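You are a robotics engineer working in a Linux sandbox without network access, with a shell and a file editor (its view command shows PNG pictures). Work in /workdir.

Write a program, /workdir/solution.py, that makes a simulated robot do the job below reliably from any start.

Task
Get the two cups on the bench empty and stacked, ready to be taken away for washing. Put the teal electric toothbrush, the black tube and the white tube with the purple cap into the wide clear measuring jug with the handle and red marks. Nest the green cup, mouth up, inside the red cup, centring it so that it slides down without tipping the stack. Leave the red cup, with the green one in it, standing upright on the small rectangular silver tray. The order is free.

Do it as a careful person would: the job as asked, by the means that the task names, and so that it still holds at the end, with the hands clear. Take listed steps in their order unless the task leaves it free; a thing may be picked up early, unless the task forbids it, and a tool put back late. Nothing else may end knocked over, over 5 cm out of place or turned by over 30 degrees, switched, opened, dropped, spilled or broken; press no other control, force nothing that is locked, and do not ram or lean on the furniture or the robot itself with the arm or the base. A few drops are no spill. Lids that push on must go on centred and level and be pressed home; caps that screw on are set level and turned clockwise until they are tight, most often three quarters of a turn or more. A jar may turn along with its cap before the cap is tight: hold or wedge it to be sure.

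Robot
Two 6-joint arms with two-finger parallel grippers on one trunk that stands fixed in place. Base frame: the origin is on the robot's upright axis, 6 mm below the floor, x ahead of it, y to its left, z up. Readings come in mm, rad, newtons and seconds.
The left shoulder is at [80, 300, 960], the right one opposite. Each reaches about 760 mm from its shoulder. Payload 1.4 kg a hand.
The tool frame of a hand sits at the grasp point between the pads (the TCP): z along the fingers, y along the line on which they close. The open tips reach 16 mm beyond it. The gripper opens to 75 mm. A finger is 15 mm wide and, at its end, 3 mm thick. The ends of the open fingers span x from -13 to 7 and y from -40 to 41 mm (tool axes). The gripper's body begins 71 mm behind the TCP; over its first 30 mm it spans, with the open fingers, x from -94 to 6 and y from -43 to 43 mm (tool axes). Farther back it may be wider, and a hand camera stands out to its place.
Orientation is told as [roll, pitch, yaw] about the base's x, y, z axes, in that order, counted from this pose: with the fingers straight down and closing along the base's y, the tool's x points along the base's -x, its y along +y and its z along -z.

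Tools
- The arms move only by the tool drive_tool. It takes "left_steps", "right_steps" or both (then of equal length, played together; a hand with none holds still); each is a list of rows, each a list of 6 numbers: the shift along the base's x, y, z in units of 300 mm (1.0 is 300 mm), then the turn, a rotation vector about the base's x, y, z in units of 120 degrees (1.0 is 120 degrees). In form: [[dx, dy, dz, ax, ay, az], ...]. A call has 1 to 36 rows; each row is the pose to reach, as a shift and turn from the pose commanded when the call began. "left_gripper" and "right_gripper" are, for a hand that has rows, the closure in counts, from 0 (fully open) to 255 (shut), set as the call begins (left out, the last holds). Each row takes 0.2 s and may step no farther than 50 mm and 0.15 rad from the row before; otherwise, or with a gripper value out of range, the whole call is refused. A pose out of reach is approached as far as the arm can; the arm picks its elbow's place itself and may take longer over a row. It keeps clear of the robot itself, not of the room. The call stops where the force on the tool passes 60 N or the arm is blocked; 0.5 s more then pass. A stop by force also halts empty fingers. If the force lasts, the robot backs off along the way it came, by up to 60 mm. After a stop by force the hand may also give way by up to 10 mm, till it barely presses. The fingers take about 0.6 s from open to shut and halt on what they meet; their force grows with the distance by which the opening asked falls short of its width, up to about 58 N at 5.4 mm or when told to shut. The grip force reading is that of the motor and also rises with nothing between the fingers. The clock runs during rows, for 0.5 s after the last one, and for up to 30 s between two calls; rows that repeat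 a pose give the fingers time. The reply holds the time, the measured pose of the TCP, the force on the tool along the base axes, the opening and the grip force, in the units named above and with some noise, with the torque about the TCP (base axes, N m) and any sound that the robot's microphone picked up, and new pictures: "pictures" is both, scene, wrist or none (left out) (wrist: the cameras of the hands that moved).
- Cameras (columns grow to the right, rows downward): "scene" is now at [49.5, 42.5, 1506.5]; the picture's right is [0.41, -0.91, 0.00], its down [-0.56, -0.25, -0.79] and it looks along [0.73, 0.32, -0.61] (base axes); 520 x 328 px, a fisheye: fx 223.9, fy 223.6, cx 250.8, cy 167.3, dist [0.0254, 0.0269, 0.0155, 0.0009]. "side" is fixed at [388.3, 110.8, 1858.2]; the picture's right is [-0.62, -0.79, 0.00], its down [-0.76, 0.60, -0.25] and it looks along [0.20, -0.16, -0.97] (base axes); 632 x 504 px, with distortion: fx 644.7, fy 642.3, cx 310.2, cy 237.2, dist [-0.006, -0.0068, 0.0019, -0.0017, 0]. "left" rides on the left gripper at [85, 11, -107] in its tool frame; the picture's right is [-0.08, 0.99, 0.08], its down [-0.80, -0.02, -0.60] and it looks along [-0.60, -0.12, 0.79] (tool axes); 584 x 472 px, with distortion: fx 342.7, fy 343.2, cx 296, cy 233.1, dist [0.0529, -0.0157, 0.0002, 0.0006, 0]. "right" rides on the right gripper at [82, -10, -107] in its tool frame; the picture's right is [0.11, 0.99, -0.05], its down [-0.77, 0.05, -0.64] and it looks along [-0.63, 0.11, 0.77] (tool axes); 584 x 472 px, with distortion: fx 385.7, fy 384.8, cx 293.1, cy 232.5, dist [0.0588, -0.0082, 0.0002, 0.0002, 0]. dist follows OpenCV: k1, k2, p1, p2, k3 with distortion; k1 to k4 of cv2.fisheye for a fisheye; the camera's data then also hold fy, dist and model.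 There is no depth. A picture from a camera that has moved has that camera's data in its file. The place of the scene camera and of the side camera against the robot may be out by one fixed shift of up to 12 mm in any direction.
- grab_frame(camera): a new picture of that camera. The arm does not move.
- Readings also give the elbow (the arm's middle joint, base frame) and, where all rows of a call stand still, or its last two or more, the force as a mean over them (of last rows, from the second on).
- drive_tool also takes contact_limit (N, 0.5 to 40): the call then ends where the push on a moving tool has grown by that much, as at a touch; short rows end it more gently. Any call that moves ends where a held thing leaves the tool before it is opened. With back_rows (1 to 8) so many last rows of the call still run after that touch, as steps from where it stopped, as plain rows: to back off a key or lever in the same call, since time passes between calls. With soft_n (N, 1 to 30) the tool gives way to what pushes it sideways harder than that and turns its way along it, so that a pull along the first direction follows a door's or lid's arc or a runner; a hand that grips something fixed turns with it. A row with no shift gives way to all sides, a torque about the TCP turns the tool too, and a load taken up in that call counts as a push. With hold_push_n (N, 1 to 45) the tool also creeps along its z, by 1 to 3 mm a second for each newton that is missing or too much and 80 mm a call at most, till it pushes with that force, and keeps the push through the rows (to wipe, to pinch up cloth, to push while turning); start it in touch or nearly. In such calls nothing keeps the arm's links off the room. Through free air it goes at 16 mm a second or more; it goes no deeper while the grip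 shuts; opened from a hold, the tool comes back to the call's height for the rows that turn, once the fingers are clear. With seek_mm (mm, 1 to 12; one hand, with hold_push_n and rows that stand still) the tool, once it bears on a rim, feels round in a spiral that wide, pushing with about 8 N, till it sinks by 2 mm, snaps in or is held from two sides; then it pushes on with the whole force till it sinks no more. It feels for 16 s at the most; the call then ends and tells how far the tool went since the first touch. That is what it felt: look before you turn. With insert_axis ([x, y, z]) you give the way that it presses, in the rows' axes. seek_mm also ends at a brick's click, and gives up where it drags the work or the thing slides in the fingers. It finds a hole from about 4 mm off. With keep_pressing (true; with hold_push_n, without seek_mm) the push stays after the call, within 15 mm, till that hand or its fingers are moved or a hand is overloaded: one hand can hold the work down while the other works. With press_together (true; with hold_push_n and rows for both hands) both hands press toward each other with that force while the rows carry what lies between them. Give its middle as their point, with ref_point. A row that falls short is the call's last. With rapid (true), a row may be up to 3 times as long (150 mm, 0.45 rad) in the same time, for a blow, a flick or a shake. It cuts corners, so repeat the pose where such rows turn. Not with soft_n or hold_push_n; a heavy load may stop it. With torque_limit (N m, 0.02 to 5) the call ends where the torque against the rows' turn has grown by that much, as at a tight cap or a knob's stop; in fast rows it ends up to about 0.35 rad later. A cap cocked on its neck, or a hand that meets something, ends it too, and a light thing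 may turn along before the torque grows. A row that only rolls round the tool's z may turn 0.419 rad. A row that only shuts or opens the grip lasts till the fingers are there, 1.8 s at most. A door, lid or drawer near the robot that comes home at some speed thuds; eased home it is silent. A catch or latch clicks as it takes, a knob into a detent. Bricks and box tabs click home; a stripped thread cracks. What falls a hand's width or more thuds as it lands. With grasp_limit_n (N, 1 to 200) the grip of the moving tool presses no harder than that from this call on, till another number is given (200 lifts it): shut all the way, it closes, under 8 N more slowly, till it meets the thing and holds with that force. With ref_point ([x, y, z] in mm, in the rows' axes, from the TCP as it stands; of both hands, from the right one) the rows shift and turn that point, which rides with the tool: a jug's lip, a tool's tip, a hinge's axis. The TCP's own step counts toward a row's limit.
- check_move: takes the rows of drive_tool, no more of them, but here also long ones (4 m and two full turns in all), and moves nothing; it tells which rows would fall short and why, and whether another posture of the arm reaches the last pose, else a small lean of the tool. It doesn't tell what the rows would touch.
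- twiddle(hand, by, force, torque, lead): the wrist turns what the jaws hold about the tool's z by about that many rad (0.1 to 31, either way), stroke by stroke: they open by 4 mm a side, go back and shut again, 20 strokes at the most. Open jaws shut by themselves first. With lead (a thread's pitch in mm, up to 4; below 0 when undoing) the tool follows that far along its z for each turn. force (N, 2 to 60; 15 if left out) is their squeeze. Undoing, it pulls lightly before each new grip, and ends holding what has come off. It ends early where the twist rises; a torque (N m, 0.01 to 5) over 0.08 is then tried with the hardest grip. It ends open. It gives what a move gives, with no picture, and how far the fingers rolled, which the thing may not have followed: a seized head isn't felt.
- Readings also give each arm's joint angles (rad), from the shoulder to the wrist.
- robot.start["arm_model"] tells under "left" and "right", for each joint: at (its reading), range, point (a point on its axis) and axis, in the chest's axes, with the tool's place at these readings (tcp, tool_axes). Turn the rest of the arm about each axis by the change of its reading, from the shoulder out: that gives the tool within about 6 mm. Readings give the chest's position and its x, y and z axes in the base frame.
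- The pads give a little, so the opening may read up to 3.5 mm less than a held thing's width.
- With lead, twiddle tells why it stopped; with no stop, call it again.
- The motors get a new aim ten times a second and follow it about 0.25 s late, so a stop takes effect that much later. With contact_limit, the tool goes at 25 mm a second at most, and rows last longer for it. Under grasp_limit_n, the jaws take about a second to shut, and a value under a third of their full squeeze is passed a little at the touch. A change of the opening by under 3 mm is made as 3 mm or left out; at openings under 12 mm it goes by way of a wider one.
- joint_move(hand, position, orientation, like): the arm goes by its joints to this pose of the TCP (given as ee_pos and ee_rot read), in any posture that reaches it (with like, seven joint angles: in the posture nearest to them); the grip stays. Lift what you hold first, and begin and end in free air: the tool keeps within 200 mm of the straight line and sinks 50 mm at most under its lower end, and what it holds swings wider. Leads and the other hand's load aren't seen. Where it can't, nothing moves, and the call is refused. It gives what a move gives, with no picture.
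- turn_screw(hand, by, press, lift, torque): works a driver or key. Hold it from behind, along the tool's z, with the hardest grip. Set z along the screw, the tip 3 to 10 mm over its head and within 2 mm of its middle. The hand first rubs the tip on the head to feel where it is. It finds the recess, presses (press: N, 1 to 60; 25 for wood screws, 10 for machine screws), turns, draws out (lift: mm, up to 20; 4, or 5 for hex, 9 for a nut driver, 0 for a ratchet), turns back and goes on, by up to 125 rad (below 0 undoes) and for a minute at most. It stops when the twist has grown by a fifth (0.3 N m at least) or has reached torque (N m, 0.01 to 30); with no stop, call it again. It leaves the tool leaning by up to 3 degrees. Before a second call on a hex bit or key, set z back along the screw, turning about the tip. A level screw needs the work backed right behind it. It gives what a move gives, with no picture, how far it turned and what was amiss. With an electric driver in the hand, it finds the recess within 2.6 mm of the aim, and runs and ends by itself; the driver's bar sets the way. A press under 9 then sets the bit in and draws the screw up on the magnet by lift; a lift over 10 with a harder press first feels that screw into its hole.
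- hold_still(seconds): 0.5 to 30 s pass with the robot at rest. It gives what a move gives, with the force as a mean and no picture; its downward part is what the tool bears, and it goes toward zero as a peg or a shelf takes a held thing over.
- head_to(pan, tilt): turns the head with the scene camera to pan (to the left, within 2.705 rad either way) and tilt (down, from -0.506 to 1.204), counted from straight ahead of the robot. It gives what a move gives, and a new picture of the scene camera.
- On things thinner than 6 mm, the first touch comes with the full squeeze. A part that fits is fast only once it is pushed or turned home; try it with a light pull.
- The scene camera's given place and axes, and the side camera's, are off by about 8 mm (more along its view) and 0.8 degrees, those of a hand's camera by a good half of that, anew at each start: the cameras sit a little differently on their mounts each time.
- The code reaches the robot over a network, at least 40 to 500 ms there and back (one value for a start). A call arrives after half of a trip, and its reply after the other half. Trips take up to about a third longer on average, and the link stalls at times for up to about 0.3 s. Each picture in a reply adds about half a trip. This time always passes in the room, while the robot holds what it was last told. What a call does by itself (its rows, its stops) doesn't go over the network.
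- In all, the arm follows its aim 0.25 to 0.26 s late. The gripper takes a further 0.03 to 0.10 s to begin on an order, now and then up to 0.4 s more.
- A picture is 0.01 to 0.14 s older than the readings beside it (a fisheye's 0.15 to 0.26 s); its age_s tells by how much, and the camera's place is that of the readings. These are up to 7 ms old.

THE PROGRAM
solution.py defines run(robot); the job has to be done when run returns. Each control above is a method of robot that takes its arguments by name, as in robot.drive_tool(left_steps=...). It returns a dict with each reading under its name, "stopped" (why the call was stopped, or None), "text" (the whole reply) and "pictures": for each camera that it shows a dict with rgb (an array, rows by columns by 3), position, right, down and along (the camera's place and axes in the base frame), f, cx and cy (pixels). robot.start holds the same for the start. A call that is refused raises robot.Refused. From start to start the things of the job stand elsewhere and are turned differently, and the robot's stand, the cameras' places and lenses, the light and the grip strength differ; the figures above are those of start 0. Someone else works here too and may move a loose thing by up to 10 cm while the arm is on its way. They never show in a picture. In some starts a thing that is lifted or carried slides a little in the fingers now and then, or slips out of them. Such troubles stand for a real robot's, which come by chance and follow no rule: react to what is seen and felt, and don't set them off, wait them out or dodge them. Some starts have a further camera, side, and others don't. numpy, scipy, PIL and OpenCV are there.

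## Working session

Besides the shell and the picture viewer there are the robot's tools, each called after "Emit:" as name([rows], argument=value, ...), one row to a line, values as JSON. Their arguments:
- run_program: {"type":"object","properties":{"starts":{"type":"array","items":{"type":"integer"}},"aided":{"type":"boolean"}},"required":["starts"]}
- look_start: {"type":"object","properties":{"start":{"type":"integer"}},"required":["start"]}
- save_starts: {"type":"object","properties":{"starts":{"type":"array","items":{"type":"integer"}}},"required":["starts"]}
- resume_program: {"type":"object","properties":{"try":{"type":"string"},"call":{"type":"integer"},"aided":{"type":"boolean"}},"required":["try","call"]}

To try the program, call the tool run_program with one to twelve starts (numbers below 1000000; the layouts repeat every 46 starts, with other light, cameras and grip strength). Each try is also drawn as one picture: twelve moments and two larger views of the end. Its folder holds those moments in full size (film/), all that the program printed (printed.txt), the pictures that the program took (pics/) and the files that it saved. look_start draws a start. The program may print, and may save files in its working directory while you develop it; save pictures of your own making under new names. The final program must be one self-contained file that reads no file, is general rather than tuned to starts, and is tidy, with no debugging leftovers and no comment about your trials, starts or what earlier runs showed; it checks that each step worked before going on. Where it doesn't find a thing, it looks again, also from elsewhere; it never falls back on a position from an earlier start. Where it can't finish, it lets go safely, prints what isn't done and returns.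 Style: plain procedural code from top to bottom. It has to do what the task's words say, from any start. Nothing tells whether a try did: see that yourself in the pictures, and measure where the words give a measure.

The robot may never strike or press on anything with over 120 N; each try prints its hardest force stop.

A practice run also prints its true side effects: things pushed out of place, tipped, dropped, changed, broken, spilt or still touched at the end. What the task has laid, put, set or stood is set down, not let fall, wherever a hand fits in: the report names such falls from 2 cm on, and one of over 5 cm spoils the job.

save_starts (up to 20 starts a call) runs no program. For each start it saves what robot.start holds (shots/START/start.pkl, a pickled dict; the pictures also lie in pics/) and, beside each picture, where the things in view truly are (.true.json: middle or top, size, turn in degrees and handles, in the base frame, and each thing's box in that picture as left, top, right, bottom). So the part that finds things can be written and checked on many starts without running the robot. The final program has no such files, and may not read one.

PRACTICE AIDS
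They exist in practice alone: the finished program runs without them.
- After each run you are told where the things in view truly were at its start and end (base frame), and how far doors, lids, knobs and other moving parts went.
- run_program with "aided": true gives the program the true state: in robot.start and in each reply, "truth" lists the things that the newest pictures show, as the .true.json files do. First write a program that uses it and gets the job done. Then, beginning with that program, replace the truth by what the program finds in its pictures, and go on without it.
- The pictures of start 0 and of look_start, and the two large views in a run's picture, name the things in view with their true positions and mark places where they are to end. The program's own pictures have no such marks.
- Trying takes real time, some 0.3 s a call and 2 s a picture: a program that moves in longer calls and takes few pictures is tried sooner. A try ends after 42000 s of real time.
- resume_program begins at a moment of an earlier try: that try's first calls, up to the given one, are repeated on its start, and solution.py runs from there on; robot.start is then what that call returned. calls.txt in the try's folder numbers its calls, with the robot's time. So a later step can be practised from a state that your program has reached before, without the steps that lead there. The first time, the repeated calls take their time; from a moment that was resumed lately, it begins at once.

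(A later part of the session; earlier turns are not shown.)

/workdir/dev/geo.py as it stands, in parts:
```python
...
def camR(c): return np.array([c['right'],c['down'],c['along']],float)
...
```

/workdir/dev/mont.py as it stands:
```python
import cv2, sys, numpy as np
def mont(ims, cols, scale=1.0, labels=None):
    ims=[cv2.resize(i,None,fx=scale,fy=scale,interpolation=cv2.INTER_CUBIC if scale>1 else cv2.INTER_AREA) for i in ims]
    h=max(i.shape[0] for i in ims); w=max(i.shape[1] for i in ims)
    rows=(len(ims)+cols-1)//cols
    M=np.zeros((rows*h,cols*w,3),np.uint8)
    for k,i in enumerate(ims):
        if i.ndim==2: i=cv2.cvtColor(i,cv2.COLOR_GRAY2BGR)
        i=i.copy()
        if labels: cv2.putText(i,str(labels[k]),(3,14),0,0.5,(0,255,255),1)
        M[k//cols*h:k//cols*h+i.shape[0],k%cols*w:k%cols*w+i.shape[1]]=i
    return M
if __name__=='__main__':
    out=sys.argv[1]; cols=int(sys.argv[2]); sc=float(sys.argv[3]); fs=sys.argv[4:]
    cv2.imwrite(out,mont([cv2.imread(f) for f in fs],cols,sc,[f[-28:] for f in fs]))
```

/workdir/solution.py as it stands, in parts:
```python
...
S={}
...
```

```bash
cd /workdir && cat > dev/kin.py <<'E'
import numpy as np
from scipy.spatial.transform import Rotation as Rot
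R0=np.diag([-1.,1,-1])
def poe(m,q):
    R=np.eye(3);t=np.zeros(3)
    for j in (0,1,3,4,5,6):
        a=np.array(m['axis'][j]);a=a/np.linalg.norm(a);p=np.array(m['point'][j])
        Q=Rot.from_rotvec(a*(q[j]-m['at'][j])).as_matrix()
        t=t+R@(p-Q@p);R=R@Q
    return t+R@m['tcp']+[0.1,-0.1,960],R@np.array(m['tool_axes']).T
E
cat > /tmp/t.py <<'E'
import sys,time; sys.path.insert(0,'dev')
from geo import *; from kin import *
from scipy.optimize import least_squares
L=pickle.load(open('runs/003_start0/log.pkl','rb'))
M=L[0][1]['arm_model']
for h in('left','right'):
  for i in range(1,12,3):
    r=L[i][1]; p,R=poe(M[h],r[h+'_joint angles']); Q=Rot.from_euler('xyz',r[h+'_ee_rot']).as_matrix()@R0
    print(np.round(p-r[h+'_ee_pos'],1),np.round(Rot.from_matrix(R@Q.T).as_rotvec(degrees=True),2))
print(L[4][1]['text'][-600:]);print(L[4][1].keys())
def fk(P,q,s):
    l1,l2,a2,l3,l4,off,a1,a4=P
    az=-s*q[0]; b1=q[1]+a1; b2=q[1]+q[3]+a2; b3=q[1]+q[3]+q[4]+a4
    r=20+l1*np.sin(b1)+l2*np.sin(b2)+l3*np.sin(b3); z=960+l1*np.cos(b1)+l2*np.cos(b2)+l3*np.cos(b3)
    R=Rot.from_euler('ZYX',[az,b3,-s*(q[5]-np.pi/2)]).as_matrix()@Rot.from_euler('z',-s*q[6]).as_matrix()
    return np.array([60+r*np.cos(az),s*300+r*np.sin(az),z])+R@[off,0,l4],R
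rng=np.random.default_rng(0)
for st in (0,5,9):
  M=pickle.load(open(f'shots/{st}/start.pkl','rb'))['arm_model']
  for h,s in(('left',1),('right',-1)):
    Q=[np.array(M[h]['at'])+rng.normal(0,.5,7) for _ in range(40)]
    def res(P):
        o=[]
        for q in Q:
            p,R=poe(M[h],q);p2,R2=fk(P,q,s);o+=[p-p2,200*Rot.from_matrix(R@R2.T).as_rotvec()]
        return np.concatenate(o)
    f=least_squares(res,[264,252,-.24,74,166,44,0,0]);print(np.round(f.x,4),np.abs(f.fun).max())
E
python3 /tmp/t.py
```

```text
[0.1 0.3 0.2] [ 0.04 -0.09 -0.  ]
[-0.3 -0.1  0.2] [0.05 0.01 0.05]
[ 0.1 -0.4  0. ] [-0.02  0.01 -0.14]
[0.4 0.3 0.3] [ 0.09 -0.07 -0.06]
[ 0.3 -0.3 -0.1] [0.02 0.03 0.01]
[0.  0.3 0.3] [ 0.12 -0.15  0.03]
[ 0.2  0.4 -0. ] [-0.01  0.03  0.12]
[ 0.2  0.1 -0.3] [-0.02  0.06  0.11]
-3.0, -0.5, -4.1]
right_moment: [0.01, 0.02, 0.07]
right_finger_gap: 75.0
right_grip_force: 0.0
right_joint angles: [0.086, 0.223, 0.0, 1.005, 1.527, 1.457, -0.258]
right_elbow: [137.9, -293.1, 1217.2]
right hand out of reach, approached as far as the arm can: row 1 (row 1: joint 4 at its end (1 is at the shoulder); short by 9.0 mm and 0.017 rad)
left joints allow a turn about the tool's z of: [0.0, 0.0]
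right joints allow a turn about the tool's z of: [2.443, -1.745]
chest position: [0.1, -0.1, 960.0]
chest axes: [[1.0, 0.0, 0.0], [0.0, 1.0, 0.0], [0.0, 0.0, 1.0]]
head pan, tilt: [0.0, 0.852]
dict_keys(['stopped', 'text', 't', 'left_ee_pos', 'left_ee_rot', 'left_ft_force', 'left_moment', 'left_finger_gap', 'left_grip_force', 'left_joint angles', 'left_elbow', 'right_ee_pos', 'right_ee_rot', 'right_ft_force', 'right_moment', 'right_finger_gap', 'right_grip_force', 'right_joint angles', 'right_elbow', 'right hand out of reach, approached as far as the arm can', "left joints allow a turn about the tool's z of", "right joints allow a turn about the tool's z of", 'chest position', 'chest axes', 'head pan, tilt', 'truth', 'pictures'])
[ 2.640132e+02  2.522916e+02 -2.400000e-01  7.389570e+01  1.663584e+02
  4.400800e+01  2.000000e-04 -0.000000e+00] 0.1735163537784956
[ 2.640559e+02  2.522648e+02 -2.402000e-01  7.397940e+01  1.663776e+02
  4.400950e+01  3.000000e-04  1.000000e-04] 0.13086854978305107
[ 2.640912e+02  2.521639e+02 -2.402000e-01  7.404100e+01  1.663597e+02
  4.395170e+01  3.000000e-04 -0.000000e+00] 0.11780829576485985
[ 2.640835e+02  2.522600e+02 -2.399000e-01  7.402770e+01  1.662307e+02
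  4.401680e+01  2.000000e-04 -0.000000e+00] 0.1705762837060547
[ 2.640186e+02  2.522601e+02 -2.404000e-01  7.404240e+01  1.662507e+02
  4.404930e+01  3.000000e-04  0.000000e+00] 0.12827697690278228
[ 2.640292e+02  2.523343e+02 -2.401000e-01  7.383320e+01  1.664507e+02
  4.405260e+01  1.000000e-04 -1.000000e-04] 0.21763126372009367
```

```bash
cd /workdir && cat > dev/kin.py <<'E'
import numpy as np, pickle
from scipy.spatial.transform import Rotation as Rot
R0=np.diag([-1.,1,-1])
SIDE={'left':1,'right':-1}
LO=np.array([-2.5,-1.53,0.30,-1.535,-1.535,-2.05]);HI=np.array([2.5,2.05,3.05,1.535,1.535,2.05])
def joints(r,h):
    q=r[h+'_joint angles'];s=SIDE[h]
    return np.array([-s*q[0],q[1],q[3],q[4],-s*(q[5]-np.pi/2),-s*q[6]])
def fk(h,u):
    b1=u[1];b2=b1+u[2]-.24;b3=b1+u[2]+u[3]
    r=20+264*np.sin(b1)+252.3*np.sin(b2)+74*np.sin(b3); z=960+264*np.cos(b1)+252.3*np.cos(b2)+74*np.cos(b3)
    R=Rot.from_euler('ZYX',[u[0],b3,u[4]]).as_matrix()@Rot.from_euler('z',u[5]).as_matrix()
    return np.array([60+r*np.cos(u[0]),SIDE[h]*300+r*np.sin(u[0]),z])+R@[44,0,166.4],R
def ik(h,p,R):
    w=np.array(p)-R@[44,0,166.4]-[60,SIDE[h]*300,960]
    az=np.arctan2(w[1],w[0]); Q=Rot.from_euler('z',-az).as_matrix()@R
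    b3=np.arctan2(Q[0,2],Q[2,2])%(2*np.pi); u4=-np.arcsin(Q[1,2]); u5=np.arctan2(Q[1,0],Q[1,1])
    r=np.hypot(w[0],w[1])-20-74*np.sin(b3); z=w[2]-74*np.cos(b3)
    c=(r*r+z*z-264**2-252.3**2)/(2*264*252.3)
    if abs(c)>1: return None
    e=np.arccos(c); b1=np.arctan2(r,z)-np.arctan2(252.3*np.sin(e),264+252.3*np.cos(e))
    u=np.array([az,b1,e+.24,b3-b1-e-.24,u4,u5])
    return u if np.all(u>LO+.03) and np.all(u<HI-.03) else None
def ori(az,th,roll=0):
    return Rot.from_euler('ZY',[az,-th],degrees=True).as_matrix()@R0@Rot.from_euler('z',roll,degrees=True).as_matrix()
E
cat > dev/explore_base.py <<'E'
LOG=[];S={}
def keep(tag,r):
    LOG.append((tag,r)); return r
def go(robot,tg,pic='wrist',tag='',**kw):
    U={h:ik(h,*t) if len(t)==2 else t for h,t in tg.items()}
    U={h:u for h,u in U.items() if u is not None}
    if len(U)<len(tg): print('unreachable',tg)
    if not U: return
    n=max(int(np.ceil(max(np.abs(u-S[h]).max()/0.07,np.linalg.norm(fk(h,u)[0]-fk(h,S[h])[0])/30,1))) for h,u in U.items())
    for h,u in U.items():
        p0,Q=fk(h,S[h]); rows=[]
        for i in range(n+2):
            p,R=fk(h,S[h]+(u-S[h])*min(1,(i+1)/n)); rows.append(list(map(float,np.r_[(p-p0)/300,Rot.from_matrix(R@Q.T).as_rotvec(degrees=True)/120])))
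        kw[h+'_steps']=rows; S[h]=u
    r=keep((tag,dict(S)),robot.drive_tool(pictures=pic,**kw))
    if r['stopped'] or 'reach' in r['text']: print(r['text'])
    return r
def begin(robot):
    keep(('start',None),robot.start)
    for h in SIDE: S[h]=ik(h,[398,SIDE[h]*300,890],R0)
E
cat dev/kin.py dev/explore_base.py > solution.py; cat >> solution.py <<'E'
P=[(400,300,1000,-10,15),(400,280,1080,-25,22),(400,230,1110,-20,28),(410,190,1080,-15,32),(420,170,1040,-20,38),(430,170,1000,-30,42),(430,180,970,-35,50),(430,200,960,-25,60),(440,170,1000,-5,55),(440,170,1020,10,50),(440,220,1060,-15,45),(470,280,1100,-35,42),(520,300,1130,-45,55),(580,260,1140,-30,68),(640,230,1140,-15,78),(680,200,1130,-10,85),(560,200,1140,-15,66),(470,200,1120,-20,45),(420,250,1000,-35,25),(420,200,940,-40,35),(400,280,1080,-25,22)]
def run(robot):
    begin(robot)
    for k,(x,y,z,az,th) in enumerate(P):
        go(robot,{'left':([x,y,z],ori(az,th)),'right':([x,-y,z],ori(-az,th))})
        if k==1:
            keep(('head',None),robot.head_to(pan=0.0,tilt=0.85));keep(('side',None),robot.grab_frame(camera='side'))
    rng=np.random.default_rng(1)
    c={h:ik(h,[380,SIDE[h]*300,1150],ori(0,55)) for h in SIDE}
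    go(robot,c,'none')
    for k in range(25):
        sc=[.1,.1,.02,.01,.005][k%5]
        go(robot,{h:(c[h] if k%5<2 else S[h])+rng.uniform(-sc,sc,6)*[1,1,1,2,2,3] for h in SIDE},'none')
    pickle.dump(LOG,open('log.pkl','wb'))
if __name__=='__main__':
    for x,y,z,az,th in P: print(ik('left',[x,y,z],ori(az,th)))
E
python3 solution.py | grep -n None; python3 - <<'E'
import pickle,numpy as np
A=np.array([[*d['left_ee_pos'],*d['left_ee_rot'],*d['right_ee_pos'],*d['right_ee_rot']] for d in (pickle.load(open(f'/workdir/shots/{s}/start.pkl','rb')) for s in range(36))]);print(A.mean(0).round(3),A.std(0).round(3))
E
```

```text
[ 3.97178e+02  2.99283e+02  8.86028e+02 -0.00000e+00 -1.00000e-03
 -7.00000e-03  3.86850e+02 -3.00075e+02  8.84653e+02  2.00000e-03
 -0.00000e+00  4.00000e-03] [1.4500e+00 1.5520e+00 1.7260e+00 7.0000e-03 6.0000e-03 5.0000e-03
 2.8244e+01 1.8570e+00 1.0650e+00 6.0000e-03 7.0000e-03 5.0000e-03]
```

Emit:
run_program(starts=[0,1,2,3], aided=true)

```text
start 0: the program ran to its end; ended at 96 s after 49 calls; force stops 0; side effects: none; picture: runs/004_start0/film.png
truly, at the start (base frame, mm): electric toothbrush middle [530.0, 22.0, 935.0], turned 86.0 degrees; measuring jug middle [641.0, -144.0, 899.0], turned -85.0 degrees; face wash tube middle [645.0, 42.0, 926.0], turned 109.0 degrees; hair gel tube middle [536.0, -134.0, 889.0], turned -33.0 degrees; rinse mug middle [530.0, 22.0, 869.0], turned 86.0 degrees; red cup middle [645.0, 42.0, 874.0], turned 109.0 degrees; jewellery tray middle [666.0, 211.0, 834.0], turned -29.0 degrees; gold bangle middle [567.0, 517.0, 831.0], turned 95.0 degrees; polish drawer middle [582.0, 515.0, 705.0], slid to 0.0 (shut 0.0, open 240.0); silver locket middle [560.0, 596.0, 832.0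], turned 95.0 degrees; toothbrush head middle [538.0, 21.0, 1031.0], turned to 0.0 degrees (shut 0.0, open 360.0); roller drawer middle [663.0, -486.0, 705.0], slid to 0.0 (shut 0.0, open 240.0); water beaker middle [776.0, 353.0, 891.0], turned 95.0 degrees; wide middle drawer middle [622.0, 14.0, 723.0], slid to 0.0 (shut 0.0, open 240.0); lip pencil middle [531.0, 400.0, 522.0], turned -85.0 degrees; eye pencil middle [529.0, 421.0, 522.0], turned -86.0 degrees
truly, at the end (base frame, mm): electric toothbrush middle [530.0, 22.0, 935.0], turned 86.0 degrees; measuring jug middle [641.0, -144.0, 899.0], turned -85.0 degrees; face wash tube middle [645.0, 42.0, 926.0], turned 109.0 degrees; hair gel tube middle [536.0, -134.0, 889.0], turned -33.0 degrees; rinse mug middle [530.0, 22.0, 869.0], turned 86.0 degrees; red cup middle [645.0, 42.0, 874.0], turned 109.0 degrees; jewellery tray middle [666.0, 211.0, 834.0], turned -29.0 degrees; toothbrush head middle [538.0, 21.0, 1031.0], turned to 0.0 degrees (shut 0.0, open 360.0); toothbrush button middle [548.0, 20.0, 926.0], slid to -0.0 (shut 0.0, open 3.0); gold bangle middle [567.0, 517.0, 831.0], turned 95.0 degrees
truly, parts that move: polish drawer slides from 0 (shut) to 240 (open) mm: 0 at the start, 0 to 0 on the way, 0 at the end; toothbrush head turns from 0 (shut) to 360 (open) degrees: 0 at the start, 0 to 0 on the way, 0 at the end; roller drawer slides from 0 (shut) to 240 (open) mm: 0 at the start, 0 to 0 on the way, 0 at the end; wide middle drawer slides from 0 (shut) to 240 (open) mm: 0 at the start, 0 to 0 on the way, 0 at the end; toothbrush button slides from 0 (shut) to 3 (open) mm: -0 at the start, -0 to -0 on the way, -0 at the end; hair dryer switch turns from 0 (shut) to 50 (open) degrees: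 -0 at the start, -0 to -0 on the way, -0 at the end

start 1: the program ran to its end; ended at 93 s after 49 calls; force stops 0; side effects: none; picture: runs/004_start1/film.png
truly, at the start (base frame, mm): electric toothbrush middle [533.0, 84.0, 920.0], turned 77.0 degrees; measuring jug middle [537.0, -179.0, 884.0], turned -174.0 degrees; face wash tube middle [661.0, 96.0, 912.0], turned 68.0 degrees; hair gel tube middle [567.0, 5.0, 874.0], turned -127.0 degrees; rinse mug middle [533.0, 84.0, 854.0], turned 77.0 degrees; red cup middle [661.0, 96.0, 859.0], turned 68.0 degrees; jewellery tray middle [545.0, 248.0, 820.0], turned -46.0 degrees; toothbrush button middle [550.0, 80.0, 912.0], slid to -0.0 (shut 0.0, open 3.0); gold bangle middle [626.0, 417.0, 817.0], turned 88.0 degrees; toothbrush head middle [540.0, 82.0, 1017.0], turned to 0.0 degrees (shut 0.0, open 360.0); silver locket middle [629.0, 496.0, 818.0], turned 88.0 degrees; polish drawer middle [641.0, 413.0, 690.0], slid to 0.0 (shut 0.0, open 240.0); wide middle drawer middle [618.0, -89.0, 708.0], slid to 0.0 (shut 0.0, open 240.0); lipstick cap middle [764.0, -215.0, 863.0], turned -92.0 degrees; lipstick middle [764.0, -215.0, 845.0], turned -92.0 degrees; red nail tips middle [785.0, -291.0, 825.0], turned -92.0 degrees
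truly, at the end (base frame, mm): electric toothbrush middle [533.0, 84.0, 920.0], turned 77.0 degrees; measuring jug middle [537.0, -179.0, 884.0], turned -174.0 degrees; face wash tube middle [661.0, 96.0, 912.0], turned 68.0 degrees; hair gel tube middle [567.0, 5.0, 874.0], turned -127.0 degrees; rinse mug middle [533.0, 84.0, 854.0], turned 77.0 degrees; red cup middle [661.0, 96.0, 859.0], turned 68.0 degrees; jewellery tray middle [545.0, 248.0, 820.0], turned -46.0 degrees; toothbrush head middle [540.0, 82.0, 1017.0], turned to 0.0 degrees (shut 0.0, open 360.0); toothbrush button middle [550.0, 80.0, 912.0], slid to -0.0 (shut 0.0, open 3.0)
truly, parts that move: toothbrush button slides from 0 (shut) to 3 (open) mm: -0 at the start, -0 to -0 on the way, -0 at the end; toothbrush head turns from 0 (shut) to 360 (open) degrees: 0 at the start, 0 to 0 on the way, 0 at the end; polish drawer slides from 0 (shut) to 240 (open) mm: 0 at the start, 0 to 0 on the way, 0 at the end; wide middle drawer slides from 0 (shut) to 240 (open) mm: 0 at the start, 0 to 0 on the way, 0 at the end; hair dryer switch turns from 0 (shut) to 50 (open) degrees: -0 at the start, -0 to -0 on the way, -0 at the end

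start 2: the program ran to its end; ended at 111 s after 49 calls; force stops 0; side effects: none; picture: runs/004_start2/film.png
truly, at the start (base frame, mm): electric toothbrush middle [502.0, 14.0, 933.0], turned 98.0 degrees; measuring jug middle [581.0, -283.0, 897.0], turned -161.0 degrees; face wash tube middle [645.0, 17.0, 924.0], turned 77.0 degrees; hair gel tube middle [569.0, -102.0, 887.0], turned -32.0 degrees; rinse mug middle [502.0, 14.0, 867.0], turned 98.0 degrees; red cup middle [645.0, 17.0, 872.0], turned 77.0 degrees; jewellery tray middle [612.0, 220.0, 832.0], turned 159.0 degrees; gold bangle middle [544.0, 455.0, 829.0], turned 95.0 degrees; silver locket middle [537.0, 534.0, 830.0], turned 95.0 degrees; polish drawer middle [560.0, 453.0, 703.0], slid to 0.0 (shut 0.0, open 240.0); toothbrush button middle [519.0, 17.0, 924.0], slid to -0.0 (shut 0.0, open 3.0); hair roller middle [587.0, -490.0, 697.0], turned -80.0 degrees; toothbrush head middle [509.0, 16.0, 1029.0], turned to 0.0 degrees (shut 0.0, open 360.0); water beaker middle [752.0, 314.0, 890.0], turned 95.0 degrees; hair roller middle [583.0, -539.0, 697.0], turned -85.0 degrees; wide middle drawer middle [601.0, -47.0, 721.0], slid to 0.0 (shut 0.0, open 240.0)
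truly, at the end (base frame, mm): electric toothbrush middle [502.0, 14.0, 933.0], turned 98.0 degrees; measuring jug middle [581.0, -283.0, 897.0], turned -161.0 degrees; face wash tube middle [645.0, 17.0, 924.0], turned 77.0 degrees; hair gel tube middle [569.0, -102.0, 887.0], turned -32.0 degrees; rinse mug middle [502.0, 14.0, 867.0], turned 98.0 degrees; red cup middle [645.0, 17.0, 872.0], turned 77.0 degrees; jewellery tray middle [612.0, 220.0, 832.0], turned 159.0 degrees; toothbrush head middle [509.0, 16.0, 1029.0], turned to 0.0 degrees (shut 0.0, open 360.0); gold bangle middle [544.0, 455.0, 829.0], turned 95.0 degrees; toothbrush button middle [519.0, 17.0, 924.0], slid to -0.0 (shut 0.0, open 3.0); silver locket middle [537.0, 534.0, 830.0], turned 95.0 degrees
truly, parts that move: polish drawer slides from 0 (shut) to 240 (open) mm: 0 at the start, 0 to 0 on the way, 0 at the end; toothbrush button slides from 0 (shut) to 3 (open) mm: -0 at the start, -0 to -0 on the way, -0 at the end; toothbrush head turns from 0 (shut) to 360 (open) degrees: 0 at the start, 0 to 0 on the way, 0 at the end; wide middle drawer slides from 0 (shut) to 240 (open) mm: 0 at the start, 0 to 0 on the way, 0 at the end; hair dryer switch turns from 0 (shut) to 50 (open) degrees: -0 at the start, -0 to -0 on the way, -0 at the end

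start 3: the program ran to its end; ended at 103 s after 49 calls; force stops 0; side effects: none; picture: runs/004_start3/film.png
truly, at the start (base frame, mm): electric toothbrush middle [519.0, 109.0, 928.0], turned 107.0 degrees; measuring jug middle [621.0, -77.0, 892.0], turned -89.0 degrees; face wash tube middle [631.0, 113.0, 919.0], turned 103.0 degrees; hair gel tube middle [508.0, 10.0, 882.0], turned -40.0 degrees; rinse mug middle [519.0, 109.0, 862.0], turned 107.0 degrees; red cup middle [631.0, 113.0, 867.0], turned 103.0 degrees; jewellery tray middle [627.0, 266.0, 827.0], turned 84.0 degrees; gold bangle middle [537.0, 505.0, 824.0], turned 97.0 degrees; toothbrush head middle [526.0, 112.0, 1024.0], turned to 0.0 degrees (shut 0.0, open 360.0); polish drawer middle [553.0, 504.0, 698.0], slid to 0.0 (shut 0.0, open 240.0); silver locket middle [528.0, 584.0, 825.0], turned 97.0 degrees; water beaker middle [740.0, 452.0, 885.0], turned 97.0 degrees; roller drawer middle [672.0, -494.0, 698.0], slid to 0.0 (shut 0.0, open 240.0); lipstick cap middle [758.0, -151.0, 871.0], turned -34.0 degrees; lipstick middle [758.0, -151.0, 853.0], turned -34.0 degrees; lip pencil middle [510.0, 387.0, 515.0], turned -83.0 degrees
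truly, at the end (base frame, mm): electric toothbrush middle [519.0, 109.0, 928.0], turned 107.0 degrees; measuring jug middle [621.0, -77.0, 892.0], turned -89.0 degrees; face wash tube middle [631.0, 113.0, 919.0], turned 103.0 degrees; hair gel tube middle [508.0, 10.0, 882.0], turned -40.0 degrees; rinse mug middle [519.0, 109.0, 862.0], turned 107.0 degrees; red cup middle [631.0, 113.0, 867.0], turned 103.0 degrees; jewellery tray middle [627.0, 266.0, 827.0], turned 84.0 degrees; toothbrush head middle [526.0, 112.0, 1024.0], turned to 0.0 degrees (shut 0.0, open 360.0); toothbrush button middle [536.0, 115.0, 919.0], slid to -0.0 (shut 0.0, open 3.0); gold bangle middle [537.0, 505.0, 824.0], turned 97.0 degrees
truly, parts that move: toothbrush head turns from 0 (shut) to 360 (open) degrees: 0 at the start, 0 to 0 on the way, 0 at the end; polish drawer slides from 0 (shut) to 240 (open) mm: 0 at the start, 0 to 0 on the way, 0 at the end; roller drawer slides from 0 (shut) to 240 (open) mm: 0 at the start, 0 to 0 on the way, 0 at the end; toothbrush button slides from 0 (shut) to 3 (open) mm: -0 at the start, -0 to -0 on the way, -0 at the end; wide middle drawer slides from 0 (shut) to 240 (open) mm: 0 at the start, 0 to 0 on the way, 0 at the end; hair dryer switch turns from 0 (shut) to 50 (open) degrees: -0 at the start, -0 to -0 on the way, -0 at the end
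```

```bash
cd /workdir && cat > /tmp/t.py <<'E'
import sys,time; sys.path.insert(0,'dev')
from geo import *; from kin import *
np.set_printoptions(precision=2,suppress=True,linewidth=160)
print([round(pickle.load(open(f'/workdir/shots/{s}/start.pkl','rb'))['right_ee_pos'][0]) for s in range(36)])
for st in range(4):
  L=pickle.load(open(f'runs/004_start{st}/log.pkl','rb'))
  for h in SIDE:
    if abs(L[0][1][h+'_ee_pos'][0]-398)>8: continue
    C=np.array([t[1][h] for t,r in L if t[1]]);U=np.array([joints(r,h) for t,r in L if t[1]])
    E=np.degrees(U-C)[1:];D=np.diff(U,axis=0);U=U[1:]
    b1=U[:,1];b2=b1+U[:,2]-.24;b3=b1+U[:,2]+U[:,3]
    o=[]
    for j in range(6):
        m=np.abs(D[:,j])>0.02
        A=np.c_[np.ones(len(E)),np.sign(D[:,j])]
        x=np.linalg.lstsq(A[m],E[m,j],rcond=None)[0]; o.append(f"{x[0]:5.2f} {x[1]:5.2f} ({(E[m,j]-A[m]@x).std():.2f})")
    print(st,h[0],' | '.join(o))
E
python3 /tmp/t.py
```

```text
[397, 396, 398, 393, 396, 399, 395, 307, 308, 398, 397, 398, 306, 394, 396, 395, 396, 397, 398, 394, 396, 395, 399, 397, 397, 306, 397, 396, 398, 399, 399, 393, 397, 399, 397, 400]
0 l -0.41 -0.19 (0.18) | -0.51 -0.52 (0.43) |  1.90 -0.67 (0.57) | -1.29 -0.54 (0.39) | -0.66 -0.31 (0.24) |  0.24 -0.23 (0.16)
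0 r  0.39 -0.17 (0.14) | -0.41 -0.44 (0.47) |  1.95 -0.73 (0.45) | -1.38 -0.51 (0.37) | -0.19 -0.33 (0.20) | -0.30 -0.35 (0.15)
1 l -0.70 -0.23 (0.16) | -0.10 -0.46 (0.38) | -0.86 -0.39 (0.34) |  2.28 -0.55 (0.32) | -0.31 -0.47 (0.34) |  0.24 -0.27 (0.28)
1 r -0.34 -0.12 (0.18) | -0.58 -0.45 (0.41) |  1.99 -0.64 (0.45) | -1.15 -0.47 (0.31) | -0.47 -0.23 (0.25) | -0.21 -0.32 (0.16)
2 l  0.54 -0.15 (0.21) | -0.44 -0.45 (0.40) |  1.61 -0.55 (0.48) | -1.18 -0.46 (0.44) |  0.75 -0.32 (0.24) |  0.23 -0.21 (0.26)
2 r  0.35 -0.24 (0.26) | -0.61 -0.43 (0.51) |  2.04 -0.65 (0.58) | -1.66 -0.40 (0.40) |  0.58 -0.33 (0.34) | -0.30 -0.37 (0.23)
3 l -0.31 -0.18 (0.15) | -0.43 -0.44 (0.39) |  1.70 -0.59 (0.39) | -1.44 -0.44 (0.27) |  0.05 -0.30 (0.23) |  0.31 -0.37 (0.16)
3 r -0.17 -0.13 (0.22) | -0.78 -0.51 (0.30) |  1.64 -0.62 (0.55) |  0.09 -0.48 (0.46) |  0.26 -0.47 (0.37) | -0.27 -0.33 (0.24)
```

```bash
cd /workdir && wc -l runs/004*/printed.txt; cat > /tmp/t.py <<'E'
import sys,time; sys.path.insert(0,'dev')
from geo import *; from kin import *
np.set_printoptions(precision=1,suppress=True,linewidth=160)
for st,h in((1,'left'),):
    L=pickle.load(open(f'runs/004_start{st}/log.pkl','rb'))
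    p0,Q0=fk(h,joints(L[0][1],h)); dp=p0-[398,300*SIDE[h],890]; dR=R0.T@Q0; print(p0)
    pu=joints(L[0][1],h)
    for t,r in L:
        if not t[1]: continue
        p,R=fk(h,t[1][h]); c=ik(h,p+dp,R@dR); u=joints(r,h)
        if c is None: continue
        print('u',np.degrees(u).round(),'d',np.degrees(u-pu),'e',np.degrees(u-c),fk(h,u)[0]-p-dp,np.array(r[h+'_ft_force'])); pu=u
E
python3 /tmp/t.py
```

```text
0 runs/004_start0/printed.txt
0 runs/004_start1/printed.txt
0 runs/004_start2/printed.txt
0 runs/004_start3/printed.txt
0 total
[391.8 297.  890.8]
u [-1. 11. 88. 68.  2.  9.] d [ -0.2 -15.2  -4.8   5.8   1.8   9.1] e [-0.   0.6  0.3 -0.4 -0.4 -0.5] [ 0.8  0.6 -4.7] [-1.5  0.5 -3. ]
u [-3. 10. 71. 80.  7. 21.] d [ -2.   -1.5 -16.6  12.2   5.3  12. ] e [ 0.2  0.4  0.3 -0.4 -0.5 -0.3] [ 1.8  2.3 -3.6] [ 0.3  0.9 -2.3]
u [-11.   8.  67.  80.   5.   9.] d [ -8.6  -1.8  -3.7  -0.9  -2.9 -12.5] e [0.2 0.6 0.3 0.3 0.4 0.4] [-0.   0.5 -5.5] [ 0.6  0.2 -2. ]
u [-19.   5.  79.  66.  -1.  -2.] d [ -7.3  -2.9  11.3 -13.4  -5.8 -10.7] e [ 0.1  0.7 -0.6  0.4  0.3  0.5] [ 1.4 -0.3 -1.3] [ 2.9 -0.9  2.3]
u [-20.   1.  95.  48.  -0.  -0.] d [ -1.9  -4.6  16.5 -17.9   1.1   1.8] e [ 0.3  0.5 -0.5  0.4  0.  -0.2] [ 1.2  1.3 -1.1] [2.6 0.5 1.5]
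u [-18.  -1. 107.  34.   8.  10.] d [  2.6  -1.5  12.3 -14.3   8.    9.8] e [-0.2  0.3 -0.3  0.2 -0.4 -0.4] [ 0.2 -0.4 -0.7] [ 2.6 -1.7  1.9]
u [-14.  -5. 122.  17.  16.  15.] d [  4.3  -4.   14.4 -16.6   8.2   5.4] e [-0.2  0.7 -0.9  0.9 -0.2 -0.3] [ 0.8 -0.8 -0.8] [ 4.2 -0.5  0.6]
u [-12. -12. 137.  -3.  12.   8.] d [  1.9  -6.6  15.3 -20.2  -4.   -7. ] e [-0.   0.6 -0.7  0.6  0.4  0.4] [ 1.1 -1.1 -0.7] [2.5 0.  0.7]
u [-24.  -8. 121.  14. -15. -11.] d [-12.8   3.7 -15.8  16.9 -27.  -18.8] e [ 0.4 -0.5  0.7 -0.8  0.7  0.7] [-0.1  1.7  0.3] [-2.   1.8 -1.7]
u [-28.  -1. 107.  32. -27. -26.] d [ -3.6   6.4 -14.7  18.5 -12.3 -15.4] e [ 0.1 -0.4  0.6 -0.6  0.2  0.6] [-0.2  0.9 -0.1] [-3.1  2.2 -1.9]
u [-12.  -4.  99.  41.   2.   3.] d [16.1 -2.5 -7.5  9.  29.5 28.9] e [-0.1  0.3  0.6 -0.7 -0.3 -0.2] [ 1.3 -0.6 -4.3] [-0.9 -0.9 -3.5]
u [ 3. 10. 70. 65. 24. 31.] d [ 15.2  14.4 -28.6  23.5  21.6  28.7] e [-0.1 -0.3  0.3 -0.3 -0.3 -0.2] [-0.5  0.1  0.8] [-4.6 -0.9 -4.4]
u [11. 22. 54. 68. 42. 42.] d [  7.6  11.2 -16.8   2.8  17.9  10.5] e [-0.1 -0.1 -0.3  0.4 -0.4 -0.2] [-1.1 -0.3  1.3] [-4.9 -2.4 -4. ]
u [ 4. 16. 73. 29. 31. 16.] d [ -7.1  -6.1  19.7 -38.8 -10.5 -26.4] e [ 0.2  0.5 -0.1 -0.1  0.4  0.2] [ 1.7  0.7 -3.1] [3.4 0.8 2.9]
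u [-4. 19. 77.  7. 11.  3.] d [ -8.1   3.1   4.  -21.8 -20.3 -12.2] e [ 0.2 -0.4 -0.5  0.5  0.4  0.3] [-1.5  1.   6.5] [-1.3  1.5  1.9]
u [-9. 25. 77. -6.  1.  1.] d [ -4.8   6.7  -0.3 -13.2  -9.4  -2.5] e [ 0.2 -0.7  0.3  0.4  0.5  0.2] [-3.   1.3  3.2] [-3.5  1.1 -0.4]
u [-10.  10.  80.  25.   4.   2.] d [ -1.3 -15.8   3.   31.    2.4   1.6] e [ 0.2  0.4 -0.1 -1.2 -0.4 -0.1] [4.6 1.7 1.5] [ 4.2 -0.6  2.3]
u [-13.   8.  73.  56.   5.   6.] d [-2.2 -1.8 -7.4 31.5  1.2  3.2] e [ 0.2  0.5  0.4 -0.7 -0.1 -0.2] [ 3.3  1.2 -4. ] [ 1.5 -0.5 -0.9]
u [-7.  8. 91. 59. 11. 27.] d [ 5.9  0.3 18.5  3.   6.  21.3] e [-0.3  0.1 -0.4 -0.1 -0.2 -0.2] [ 1.9 -1.4  1.6] [ 4.5 -0.7  2.6]
u [-12.   4. 113.  34.  15.  25.] d [ -5.2  -4.1  21.5 -25.8   3.8  -2.2] e [ 0.2  0.6 -0.6  0.5 -0.4  0.3] [ 1.5  2.5 -1.2] [ 3.9 -0.2  1.2]
u [-3.  9. 71. 81.  8. 22.] d [  9.    5.2 -41.8  46.9  -6.8  -3. ] e [-0.2 -0.3  0.2 -0.3  0.2  0.2] [ 0.1 -1.5  0.7] [-3.9 -1.4 -3.6]
u [ -1. -21.  95.  52.   0.   0.] d [  2.1 -29.8  24.4 -28.6  -7.8 -21.3] e [-0.1  0.3 -0.5  0.4  0.6  0.3] [ 0.4 -1.9  1.1] [ 2.  -0.8  1.9]
u [ -1. -16.  92.  61.  -4.  -2.] d [ 0.1  4.6 -2.8  9.1 -4.5 -2.6] e [-0.2 -0.3  0.5 -0.6  0.2  0.4] [ 0.5 -1.3 -0.4] [-0.9 -0.2 -2.1]
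u [ -2. -18.  94.  51.  -8.  -3.] d [ -1.6  -1.5   1.1 -10.4  -3.8  -0.9] e [0.3 0.1 0.  0.  0.6 0.2] [ 0.2  0.2 -0.8] [0.7 1.6 2.1]
u [ -2. -17.  93.  50. -10.  -0.] d [ 0.7  0.3 -0.1 -0.9 -1.7  2.7] e [-0.1 -0.1 -0.2  0.1  0.5 -0.3] [-0.3 -2.   1.6] [ 1.1 -1.4  1.9]
u [ -2. -17.  94.  49. -10.   1.] d [-0.2  0.2  0.1 -0.5  0.1  1.5] e [ 0.3  0.1 -0.   0.6  0.4  0. ] [-1.6  1.  -2.2] [-1.7  0.1 -0.7]
u [ -2. -17.  94.  49. -10.   1.] d [-0.1  0.   0.  -0.1 -0.3  0.3] e [ 0.4 -0.1 -0.1  0.2  0.4 -0.2] [-0.8  1.3  0.9] [-0.3  0.4  1.1]
u [ -3. -26.  97.  56.   7.  -7.] d [-1.3 -9.1  3.2  6.8 17.1 -8.2] e [ 0.2  0.4 -0.7 -0.5 -0.2  0.5] [3.6 2.  4.4] [1.8 0.8 2.4]
u [  3. -22.  96.  41.   3.  14.] d [  6.7   4.   -0.2 -14.6  -3.8  21. ] e [-0.1 -0.2 -0.2  0.4  0.3 -0.5] [-1.5 -2.3  1. ] [-0.9 -1.1 -0.8]
u [  4. -22.  97.  40.   3.  14.] d [ 0.7 -0.2  0.1 -1.2 -0.6 -0.4] e [-0.3  0.6 -0.8  0.7  0.2  0.4] [ 1.2 -1.8  0.1] [ 0.5 -0.7  2.3]
u [  4. -23.  97.  40.   3.  14.] d [-0.2 -0.3  0.4 -0.1  0.1 -0.3] e [ 0.   0.2 -0.3  0.1 -0.   0.3] [0.5 0.6 0.9] [1.8 0.8 2.8]
u [  4. -23.  97.  40.   3.  14.] d [ 0.1 -0.1  0.  -0.3 -0.2  0.1] e [-0.1  0.2 -0.1  0.3  0.  -0.1] [ 0.3 -0.9 -1.2] [1.8 0.  1. ]
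u [  1. -17.  98.  48.  -1.  -4.] d [ -3.6   5.3   1.1   8.1  -3.6 -17.6] e [ 0.1 -0.3 -0.5 -0.6  0.3  0.3] [1.8 0.1 6.3] [-0.1  0.1  2.1]
u [  5. -18.  99.  57.   1.  14.] d [ 4.  -0.2  1.   8.9  2.3 18.4] e [-0.   0.2 -0.4 -0.5 -0.2 -0. ] [3.1 0.7 2.2] [1.6 0.4 1.3]
u [  5. -18.  99.  58.   2.  12.] d [ 0.1  0.   0.   0.8  0.4 -2. ] e [ 0.  -0.4  0.1 -0.9 -0.   0.4] [2.2 0.7 3.5] [ 0.7 -0.3  1.7]
u [  5. -18.  99.  59.   2.  13.] d [-0.1  0.1  0.   1.3  0.   0.9] e [ 0.3 -0.2  0.4 -0.4  0.3 -0.3] [ 0.3  0.6 -0.7] [-1.5 -0.4 -2.9]
u [  4. -17.  99.  59.   2.  14.] d [-0.2  0.3 -0.1  0.   0.   0.2] e [ 0.3 -0.2  0.1 -0.3  0.1  0.1] [0.2 1.4 0.6] [-1.4 -0.3 -1.6]
u [  3. -22.  93.  60. -11.  -6.] d [ -1.8  -4.3  -5.9   1.3 -12.4 -19.8] e [ 0.2 -0.   0.7 -0.7  0.4  0.5] [ 1.6  0.4 -2.4] [-0.1  1.5 -1. ]
u [ -2. -18.  91.  51.  -3.  -1.] d [-4.5  3.3 -2.3 -9.2  7.4  5.4] e [ 0.4 -0.3  0.6  0.4  0.  -0.2] [-2.9  2.1 -3.7] [-2.   1.1 -3.5]
u [ -1. -18.  91.  50.  -2.  -2.] d [ 0.4  0.6 -0.1 -1.   1.2 -1.1] e [-0.1 -0.3  0.2  0.5 -0.1  0.3] [-2.4  0.2 -1.6] [-1.  -0.9 -0.8]
u [ -2. -18.  91.  50.  -3.  -1.] d [-0.4  0.   0.   0.  -0.7  0.9] e [ 0.1  0.1  0.   0.3  0.  -0.3] [-0.5  0.3 -1.6] [-0.1  0.7  0.4]
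u [ -2. -18.  91.  50.  -3.  -0.] d [-0.1 -0.2  0.1 -0.3  0.   0.7] e [ 0.3  0.1  0.4 -0.1  0.1 -0.4] [ 0.3  0.9 -2.7] [0.2 0.1 0.6]
u [ -5. -22.  91.  53.  -5.  -8.] d [-3.  -4.4  0.4  3.4 -2.7 -7.2] e [ 0.1  0.2  0.3 -0.9  0.3  0.4] [ 3.2  0.  -0.1] [ 0.8  0.8 -1. ]
u [ -1. -19.  91.  49. -11. -14.] d [ 3.5  3.   0.1 -3.8 -5.2 -6.4] e [-0.3 -0.4 -0.5  0.2  0.2  0.3] [-1.8 -1.7  4.9] [ 0.5 -0.5  1.6]
u [ -1. -19.  91.  51. -10. -15.] d [ 0.6 -0.1 -0.3  1.7  0.5 -1.2] e [-0.4  0.5  0.1 -0.2 -0.5  0.2] [ 2.3 -0.9 -2.5] [-0.2 -0.9 -3.6]
u [  0. -19.  91.  50.  -9. -16.] d [ 1.  -0.1 -0.2 -0.4  0.7 -1. ] e [0.1 0.3 0.3 0.3 0.2 0.5] [ 0.2  0.2 -4.7] [-1.1 -0.7 -2. ]
u [  0. -19.  90.  50. -10. -16.] d [ 0.   0.  -0.3 -0.3 -0.5  0.1] e [-0.   0.2  0.2  0.5  0.2 -0.2] [-0.6 -0.9 -4.3] [-0.9 -1.2 -3.2]
```

```bash
cd /workdir && cat > dev/ba.py <<'E'
import sys,time
from geo import *; from kin import *
import scipy.sparse as sp, scipy.sparse.linalg as spl
def norm_pts(c,px):
    K=np.array([[c['f'],0,c['cx']],[0,c['fy'],c['cy']],[0,0,1]])
    return cv2.undistortPoints(np.array(px,float).reshape(-1,1,2),K,np.array(c['dist'],float))[:,0]
def skew(v):
    S=np.zeros(v.shape[:-1]+(3,3));S[...,0,1]=-v[...,2];S[...,0,2]=v[...,1];S[...,1,2]=-v[...,0];return S-np.swapaxes(S,-1,-2)
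def bundle(C):
    sift=cv2.SIFT_create(contrastThreshold=0.02,enable_precise_upscale=True);F=[]
    for c in C:
        k,d=sift.detectAndCompute(cv2.cvtColor(c['rgb'],cv2.COLOR_RGB2GRAY),None)
        d=np.sqrt(d/d.sum(1,keepdims=True));F.append((norm_pts(c,[q.pt for q in k]),d))
    par={}
    def find(a):
        while par.setdefault(a,a)!=a: par[a]=par[par[a]];a=par[a]
        return a
    for i in range(len(C)):
        for j in range(i):
            S=F[i][1]@F[j][1].T;b=S.argmax(1);n=np.arange(len(b));s1=S[n,b].copy();mut=S.argmax(0)[b]==n;S[n,b]=0;s2=S.max(1)
            ok=mut&((1-s1)<0.6*(1-s2))&(np.linalg.norm(F[i][0]-F[j][0][b],axis=1)>0.006)
            if ok.sum()<15: continue
            a=n[ok];b=b[ok]
            E,m=cv2.findEssentialMat(F[i][0][a],F[j][0][b],np.eye(3),cv2.RANSAC,0.999,1/400)
            if m is None or m.sum()<14: continue
            R1,R2,t=cv2.decomposeEssentialMat(E[:3]);Rp=camR(C[j])@camR(C[i]).T
            if min(Rot.from_matrix(R@Rp.T).magnitude() for R in(R1,R2))>0.25: continue
            for x,y in zip(a[m[:,0]>0],b[m[:,0]>0]): par[find((i,x))]=find((j,y))
    tr={}
    for k in list(par): tr.setdefault(find(k),[]).append(k)
    R=np.array([Rot.from_matrix(camR(c)).as_matrix() for c in C]);t=np.array([c['position'] for c in C],float);Rp=R.copy();tp=t.copy()
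    X=[];obs=[]
    for v in tr.values():
        if len(v)<3 or len({i for i,_ in v})<len(v): continue
        A=np.zeros((3,3));b=np.zeros(3)
        for i,x in v:
            d=R[i].T@np.r_[F[i][0][x],1];d/=np.linalg.norm(d);M=np.eye(3)-np.outer(d,d)+1e-3*np.eye(3);A+=M;b+=M@(t[i]+700*d)
        p=np.linalg.solve(A,b)
        if min((R[i]@(p-t[i]))[2] for i,_ in v)<100: continue
        obs+=[(i,len(X),*F[i][0][x]) for i,x in v];X.append(p)
    X=np.array(X);obs=np.array(obs);ci=obs[:,0].astype(int);pi=obs[:,1].astype(int);n=len(C);m=len(obs)
    for it,sc in enumerate([20,10,5,3,2,2,1,1,1,.7,.7,.7,.5,.5,.5,.5,.5,.5,.5,.5]):
        d=X[pi]-t[ci];q=np.einsum('nij,nj->ni',R[ci],d);z=np.maximum(q[:,2],30)
        r=400*(q[:,:2]/z[:,None]-obs[:,2:]);e=np.linalg.norm(r,axis=1);w=1/np.sqrt(1+(e/sc)**2)/0.4
        Jq=np.zeros((m,2,3));Jq[:,0,0]=Jq[:,1,1]=400/z;Jq[:,:,2]=-400*q[:,:2]/z[:,None]**2
        JX=Jq@R[ci]*w[:,None,None];Jc=np.concatenate([JX@skew(d),-JX],2);r=(r*w[:,None]).ravel()
        rows=np.arange(2*m).reshape(m,2,1)
        A=sp.csr_matrix((Jc.ravel(),(np.repeat(rows,6,2).ravel(),np.broadcast_to((6*ci)[:,None,None]+np.arange(6),(m,2,6)).ravel())),(2*m,6*n))
        B=sp.csr_matrix((JX.ravel(),(np.repeat(rows,3,2).ravel(),np.broadcast_to((3*pi)[:,None,None]+np.arange(3),(m,2,3)).ravel())),(2*m,3*len(X)))
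        V=np.zeros((len(X),3,3));np.add.at(V,pi,np.swapaxes(JX,1,2)@JX);Vi=sp.block_diag(np.linalg.inv(V+1e-5*np.eye(3)),'csr')
        W=(A.T@B);pw=np.tile([1/.04**2]*3+[1/8**2]*3,n)
        cur=np.c_[Rot.from_matrix(np.swapaxes(R,1,2)@Rp).as_rotvec(),t-tp].ravel()
        H=(A.T@A-W@Vi@W.T).toarray()+np.diag(pw);g=A.T@r-W@(Vi@(B.T@r))+pw*cur
        dc=-np.linalg.solve(H,g);X-=np.clip((Vi@(B.T@r+W.T@dc)).reshape(-1,3),-100,100);dc=dc.reshape(-1,6)
        R=R@np.swapaxes(Rot.from_rotvec(dc[:,:3]).as_matrix(),1,2);t=t+dc[:,3:]
    print('pts',len(X),'med err',np.median(e),'inl/cam',np.bincount(ci[e<1],minlength=n))
    return R,t,X
if __name__=='__main__':
  np.set_printoptions(precision=1,suppress=True,linewidth=160)
  for st in range(4):
    L=pickle.load(open(f'runs/004_start{st}/log.pkl','rb'));out={}
    I=[(h,r) for h in SIDE for t,r in L[2:] if h in r.get('pictures',{})]
    C=[r['pictures'][h] for h,r in I]
    R,t,X=bundle(C)
    pickle.dump((R,t,X),open(f'runs/004_start{st}/ba.pkl','wb'))
    if st==0:
      for k,(h,r) in enumerate(I):
        E=R[k].T@camR(C[k]); print(h[0],np.degrees(joints(r,h)).round(),Rot.from_matrix(E).as_rotvec(degrees=True),t[k]-C[k]['position'])
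E
time python3 dev/ba.py
```

```text
pts 1973 med err 0.2769484887135678 inl/cam [287 311 222 276 240 209 192 123  98 269 267 275 294 226 176 270 350 156 115 312 192 168 129 158 155 148 126  91  98 147 192 180 170 155 130 166 186 107  57
 198]
l [-2.  9. 74. 77.  8. 22.] [-1.3 -1.7 -0.2] [-4.1 -0.3 -4.9]
l [-11.   7.  71.  76.   4.   9.] [-1.1 -1.4 -0.4] [-3.6 -0.7 -3.9]
l [-18.   4.  82.  63.  -2.  -2.] [-0.9 -1.2 -0.5] [-3.1 -1.4 -2.9]
l [-20.   0.  98.  45.  -1.  -0.] [-0.6 -1.2 -0.4] [-1.3 -1.7 -2.4]
l [-17.  -1. 109.  31.   8.  10.] [-0.5 -1.5 -0.6] [-0.2 -2.9 -1.8]
l [-13.  -5. 124.  13.  16.  15.] [-0.4 -1.8 -0.5] [ 0.1 -3.5 -1.6]
l [-11. -11. 139.  -7.  12.   8.] [ 0.  -1.7 -0.5] [-0.6 -3.3 -0.6]
l [-24.  -7. 123.  10. -16. -10.] [ 0.1 -1.1 -0.5] [-1.  -1.8 -2.2]
l [-28.  -1. 109.  29. -28. -26.] [-0.3 -0.5 -0.5] [-3.  -1.9 -1.6]
l [-12.  -4. 102.  38.   2.   3.] [-0.4 -1.4 -0.7] [-3.1 -2.2 -2.7]
l [ 4.  9. 74. 61. 24. 31.] [-0.8 -2.1 -0.4] [-3.2 -0.5 -3.5]
l [11. 20. 59. 62. 43. 41.] [-0.8 -2.5 -0.1] [-3.9  0.2 -2.4]
l [ 4. 16. 76. 25. 31. 15.] [-0.  -1.9  0. ] [-4.2  3.8 -1.5]
l [-4. 19. 80.  3. 10.  3.] [ 0.7 -1.4  0.1] [-4.   5.3  0.3]
l [-9. 26. 79. -9.  1.  1.] [ 0.9 -1.1  0.2] [-3.2  5.6  0.8]
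l [-10.  10.  83.  21.   3.   2.] [ 0.4 -1.3 -0.1] [-2.9  3.  -0.4]
l [-12.   7.  76.  53.   5.   6.] [-0.4 -1.4 -0.3] [-2.6  0.3 -2.7]
l [-6.  7. 94. 56. 11. 27.] [-1.2 -1.8 -0.5] [-1.8 -2.6 -3.8]
l [-11.   4. 115.  30.  15.  25.] [-1.  -1.8 -0.2] [-0.  -2.8 -2.5]
l [-3.  8. 74. 77.  8. 22.] [-1.4 -1.8 -0.6] [-3.9 -1.7 -4.6]
r [  2.   9.  74.  77.  -9. -21.] [ 1.5  1.2 -3.7] [1.7 1.  4. ]
r [11.  7. 71. 76. -5. -9.] [ 1.8  1.3 -3.4] [1.2 0.7 3.1]
r [18.  4. 81. 63.  1.  2.] [ 2.   1.3 -3.1] [2.1 0.3 2. ]
r [20.  0. 97. 45.  0.  0.] [ 2.1  1.6 -2.8] [ 1.8 -1.1  2.1]
r [ 17.  -1. 110.  30.  -9. -10.] [ 2.1  2.2 -2.4] [ 0.5 -1.5  2.1]
r [ 13.  -4. 124.  13. -17. -15.] [ 2.4  2.7 -1.8] [ 1.  -1.9  1.7]
r [ 11. -10. 139.  -7. -13.  -8.] [ 3.2  2.4 -0.9] [ 3.2 -1.6  1.3]
r [ 24.  -7. 124.  10.  15.  10.] [ 3.2  0.9 -1.3] [ 5.9 -1.6  0. ]
r [ 28.  -1. 109.  29.  28.  26.] [ 3.  -0.1 -1.8] [ 8.2 -1.4 -0.3]
r [ 12.  -4. 102.  38.  -2.  -3.] [ 2.8  1.5 -2.1] [2.8 1.2 2.1]
r [ -4.  10.  74.  61. -25. -31.] [ 2.6  2.3 -2.4] [0.4 2.4 3.6]
r [-11.  21.  58.  63. -43. -41.] [ 2.9  3.2 -1.6] [-0.5  2.4  3.7]
r [ -4.  16.  76.  25. -32. -15.] [ 3.6  3.  -0.6] [1.6 2.5 2.5]
r [  4.  19.  80.   3. -11.  -3.] [4.  1.9 0.5] [4.4 3.5 1.4]
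r [  9.  26.  79. -10.  -2.  -1.] [3.9 1.6 1.1] [5.9 3.8 0.7]
r [10.  9. 83. 21. -5. -2.] [ 3.7  1.9 -0.6] [4.  1.7 1.4]
r [12.  7. 77. 52. -6. -6.] [ 2.7  1.8 -2.4] [1.1 1.1 2. ]
r [  6.   8.  93.  57. -12. -27.] [ 1.5  1.6 -3.3] [ 0.8 -0.2  4. ]
r [ 11.   4. 114.  30. -16. -25.] [ 1.6  2.3 -3.1] [ 0.6 -3.8  3. ]
r [  2.   8.  74.  77.  -9. -22.] [ 1.6  1.1 -3.3] [1.4 1.7 4. ]
pts 2138 med err 0.27142769543147616 inl/cam [176 254 229 214 218 193 163 184 182 256 232 228 204 182 122 243 223 117 105 208 304 301 215 228 225 233 122 133 131 246 281 307 291 207 148 325 298 199 147
 304]
pts 1756 med err 0.30639557999356015 inl/cam [198 185 207 162 155 133 109 118  80 199 200 182 192 193 144 205 222 126  68 195 195 207 168 153 173 150 122 109 132 201 196 199 245 206 169 247 239 130  72
 185]
pts 1704 med err 0.27212176130116694 inl/cam [192 170 140 124 135 154 118  91  88 204 240 270 235 184 126 202 286  96  88 205 173 213 209 220 176 173 165 174 158 240 209 197 213 168 141 217 212 124  98
 199]
real	3m8.247s
user	5m38.276s
sys	0m2.258s
```

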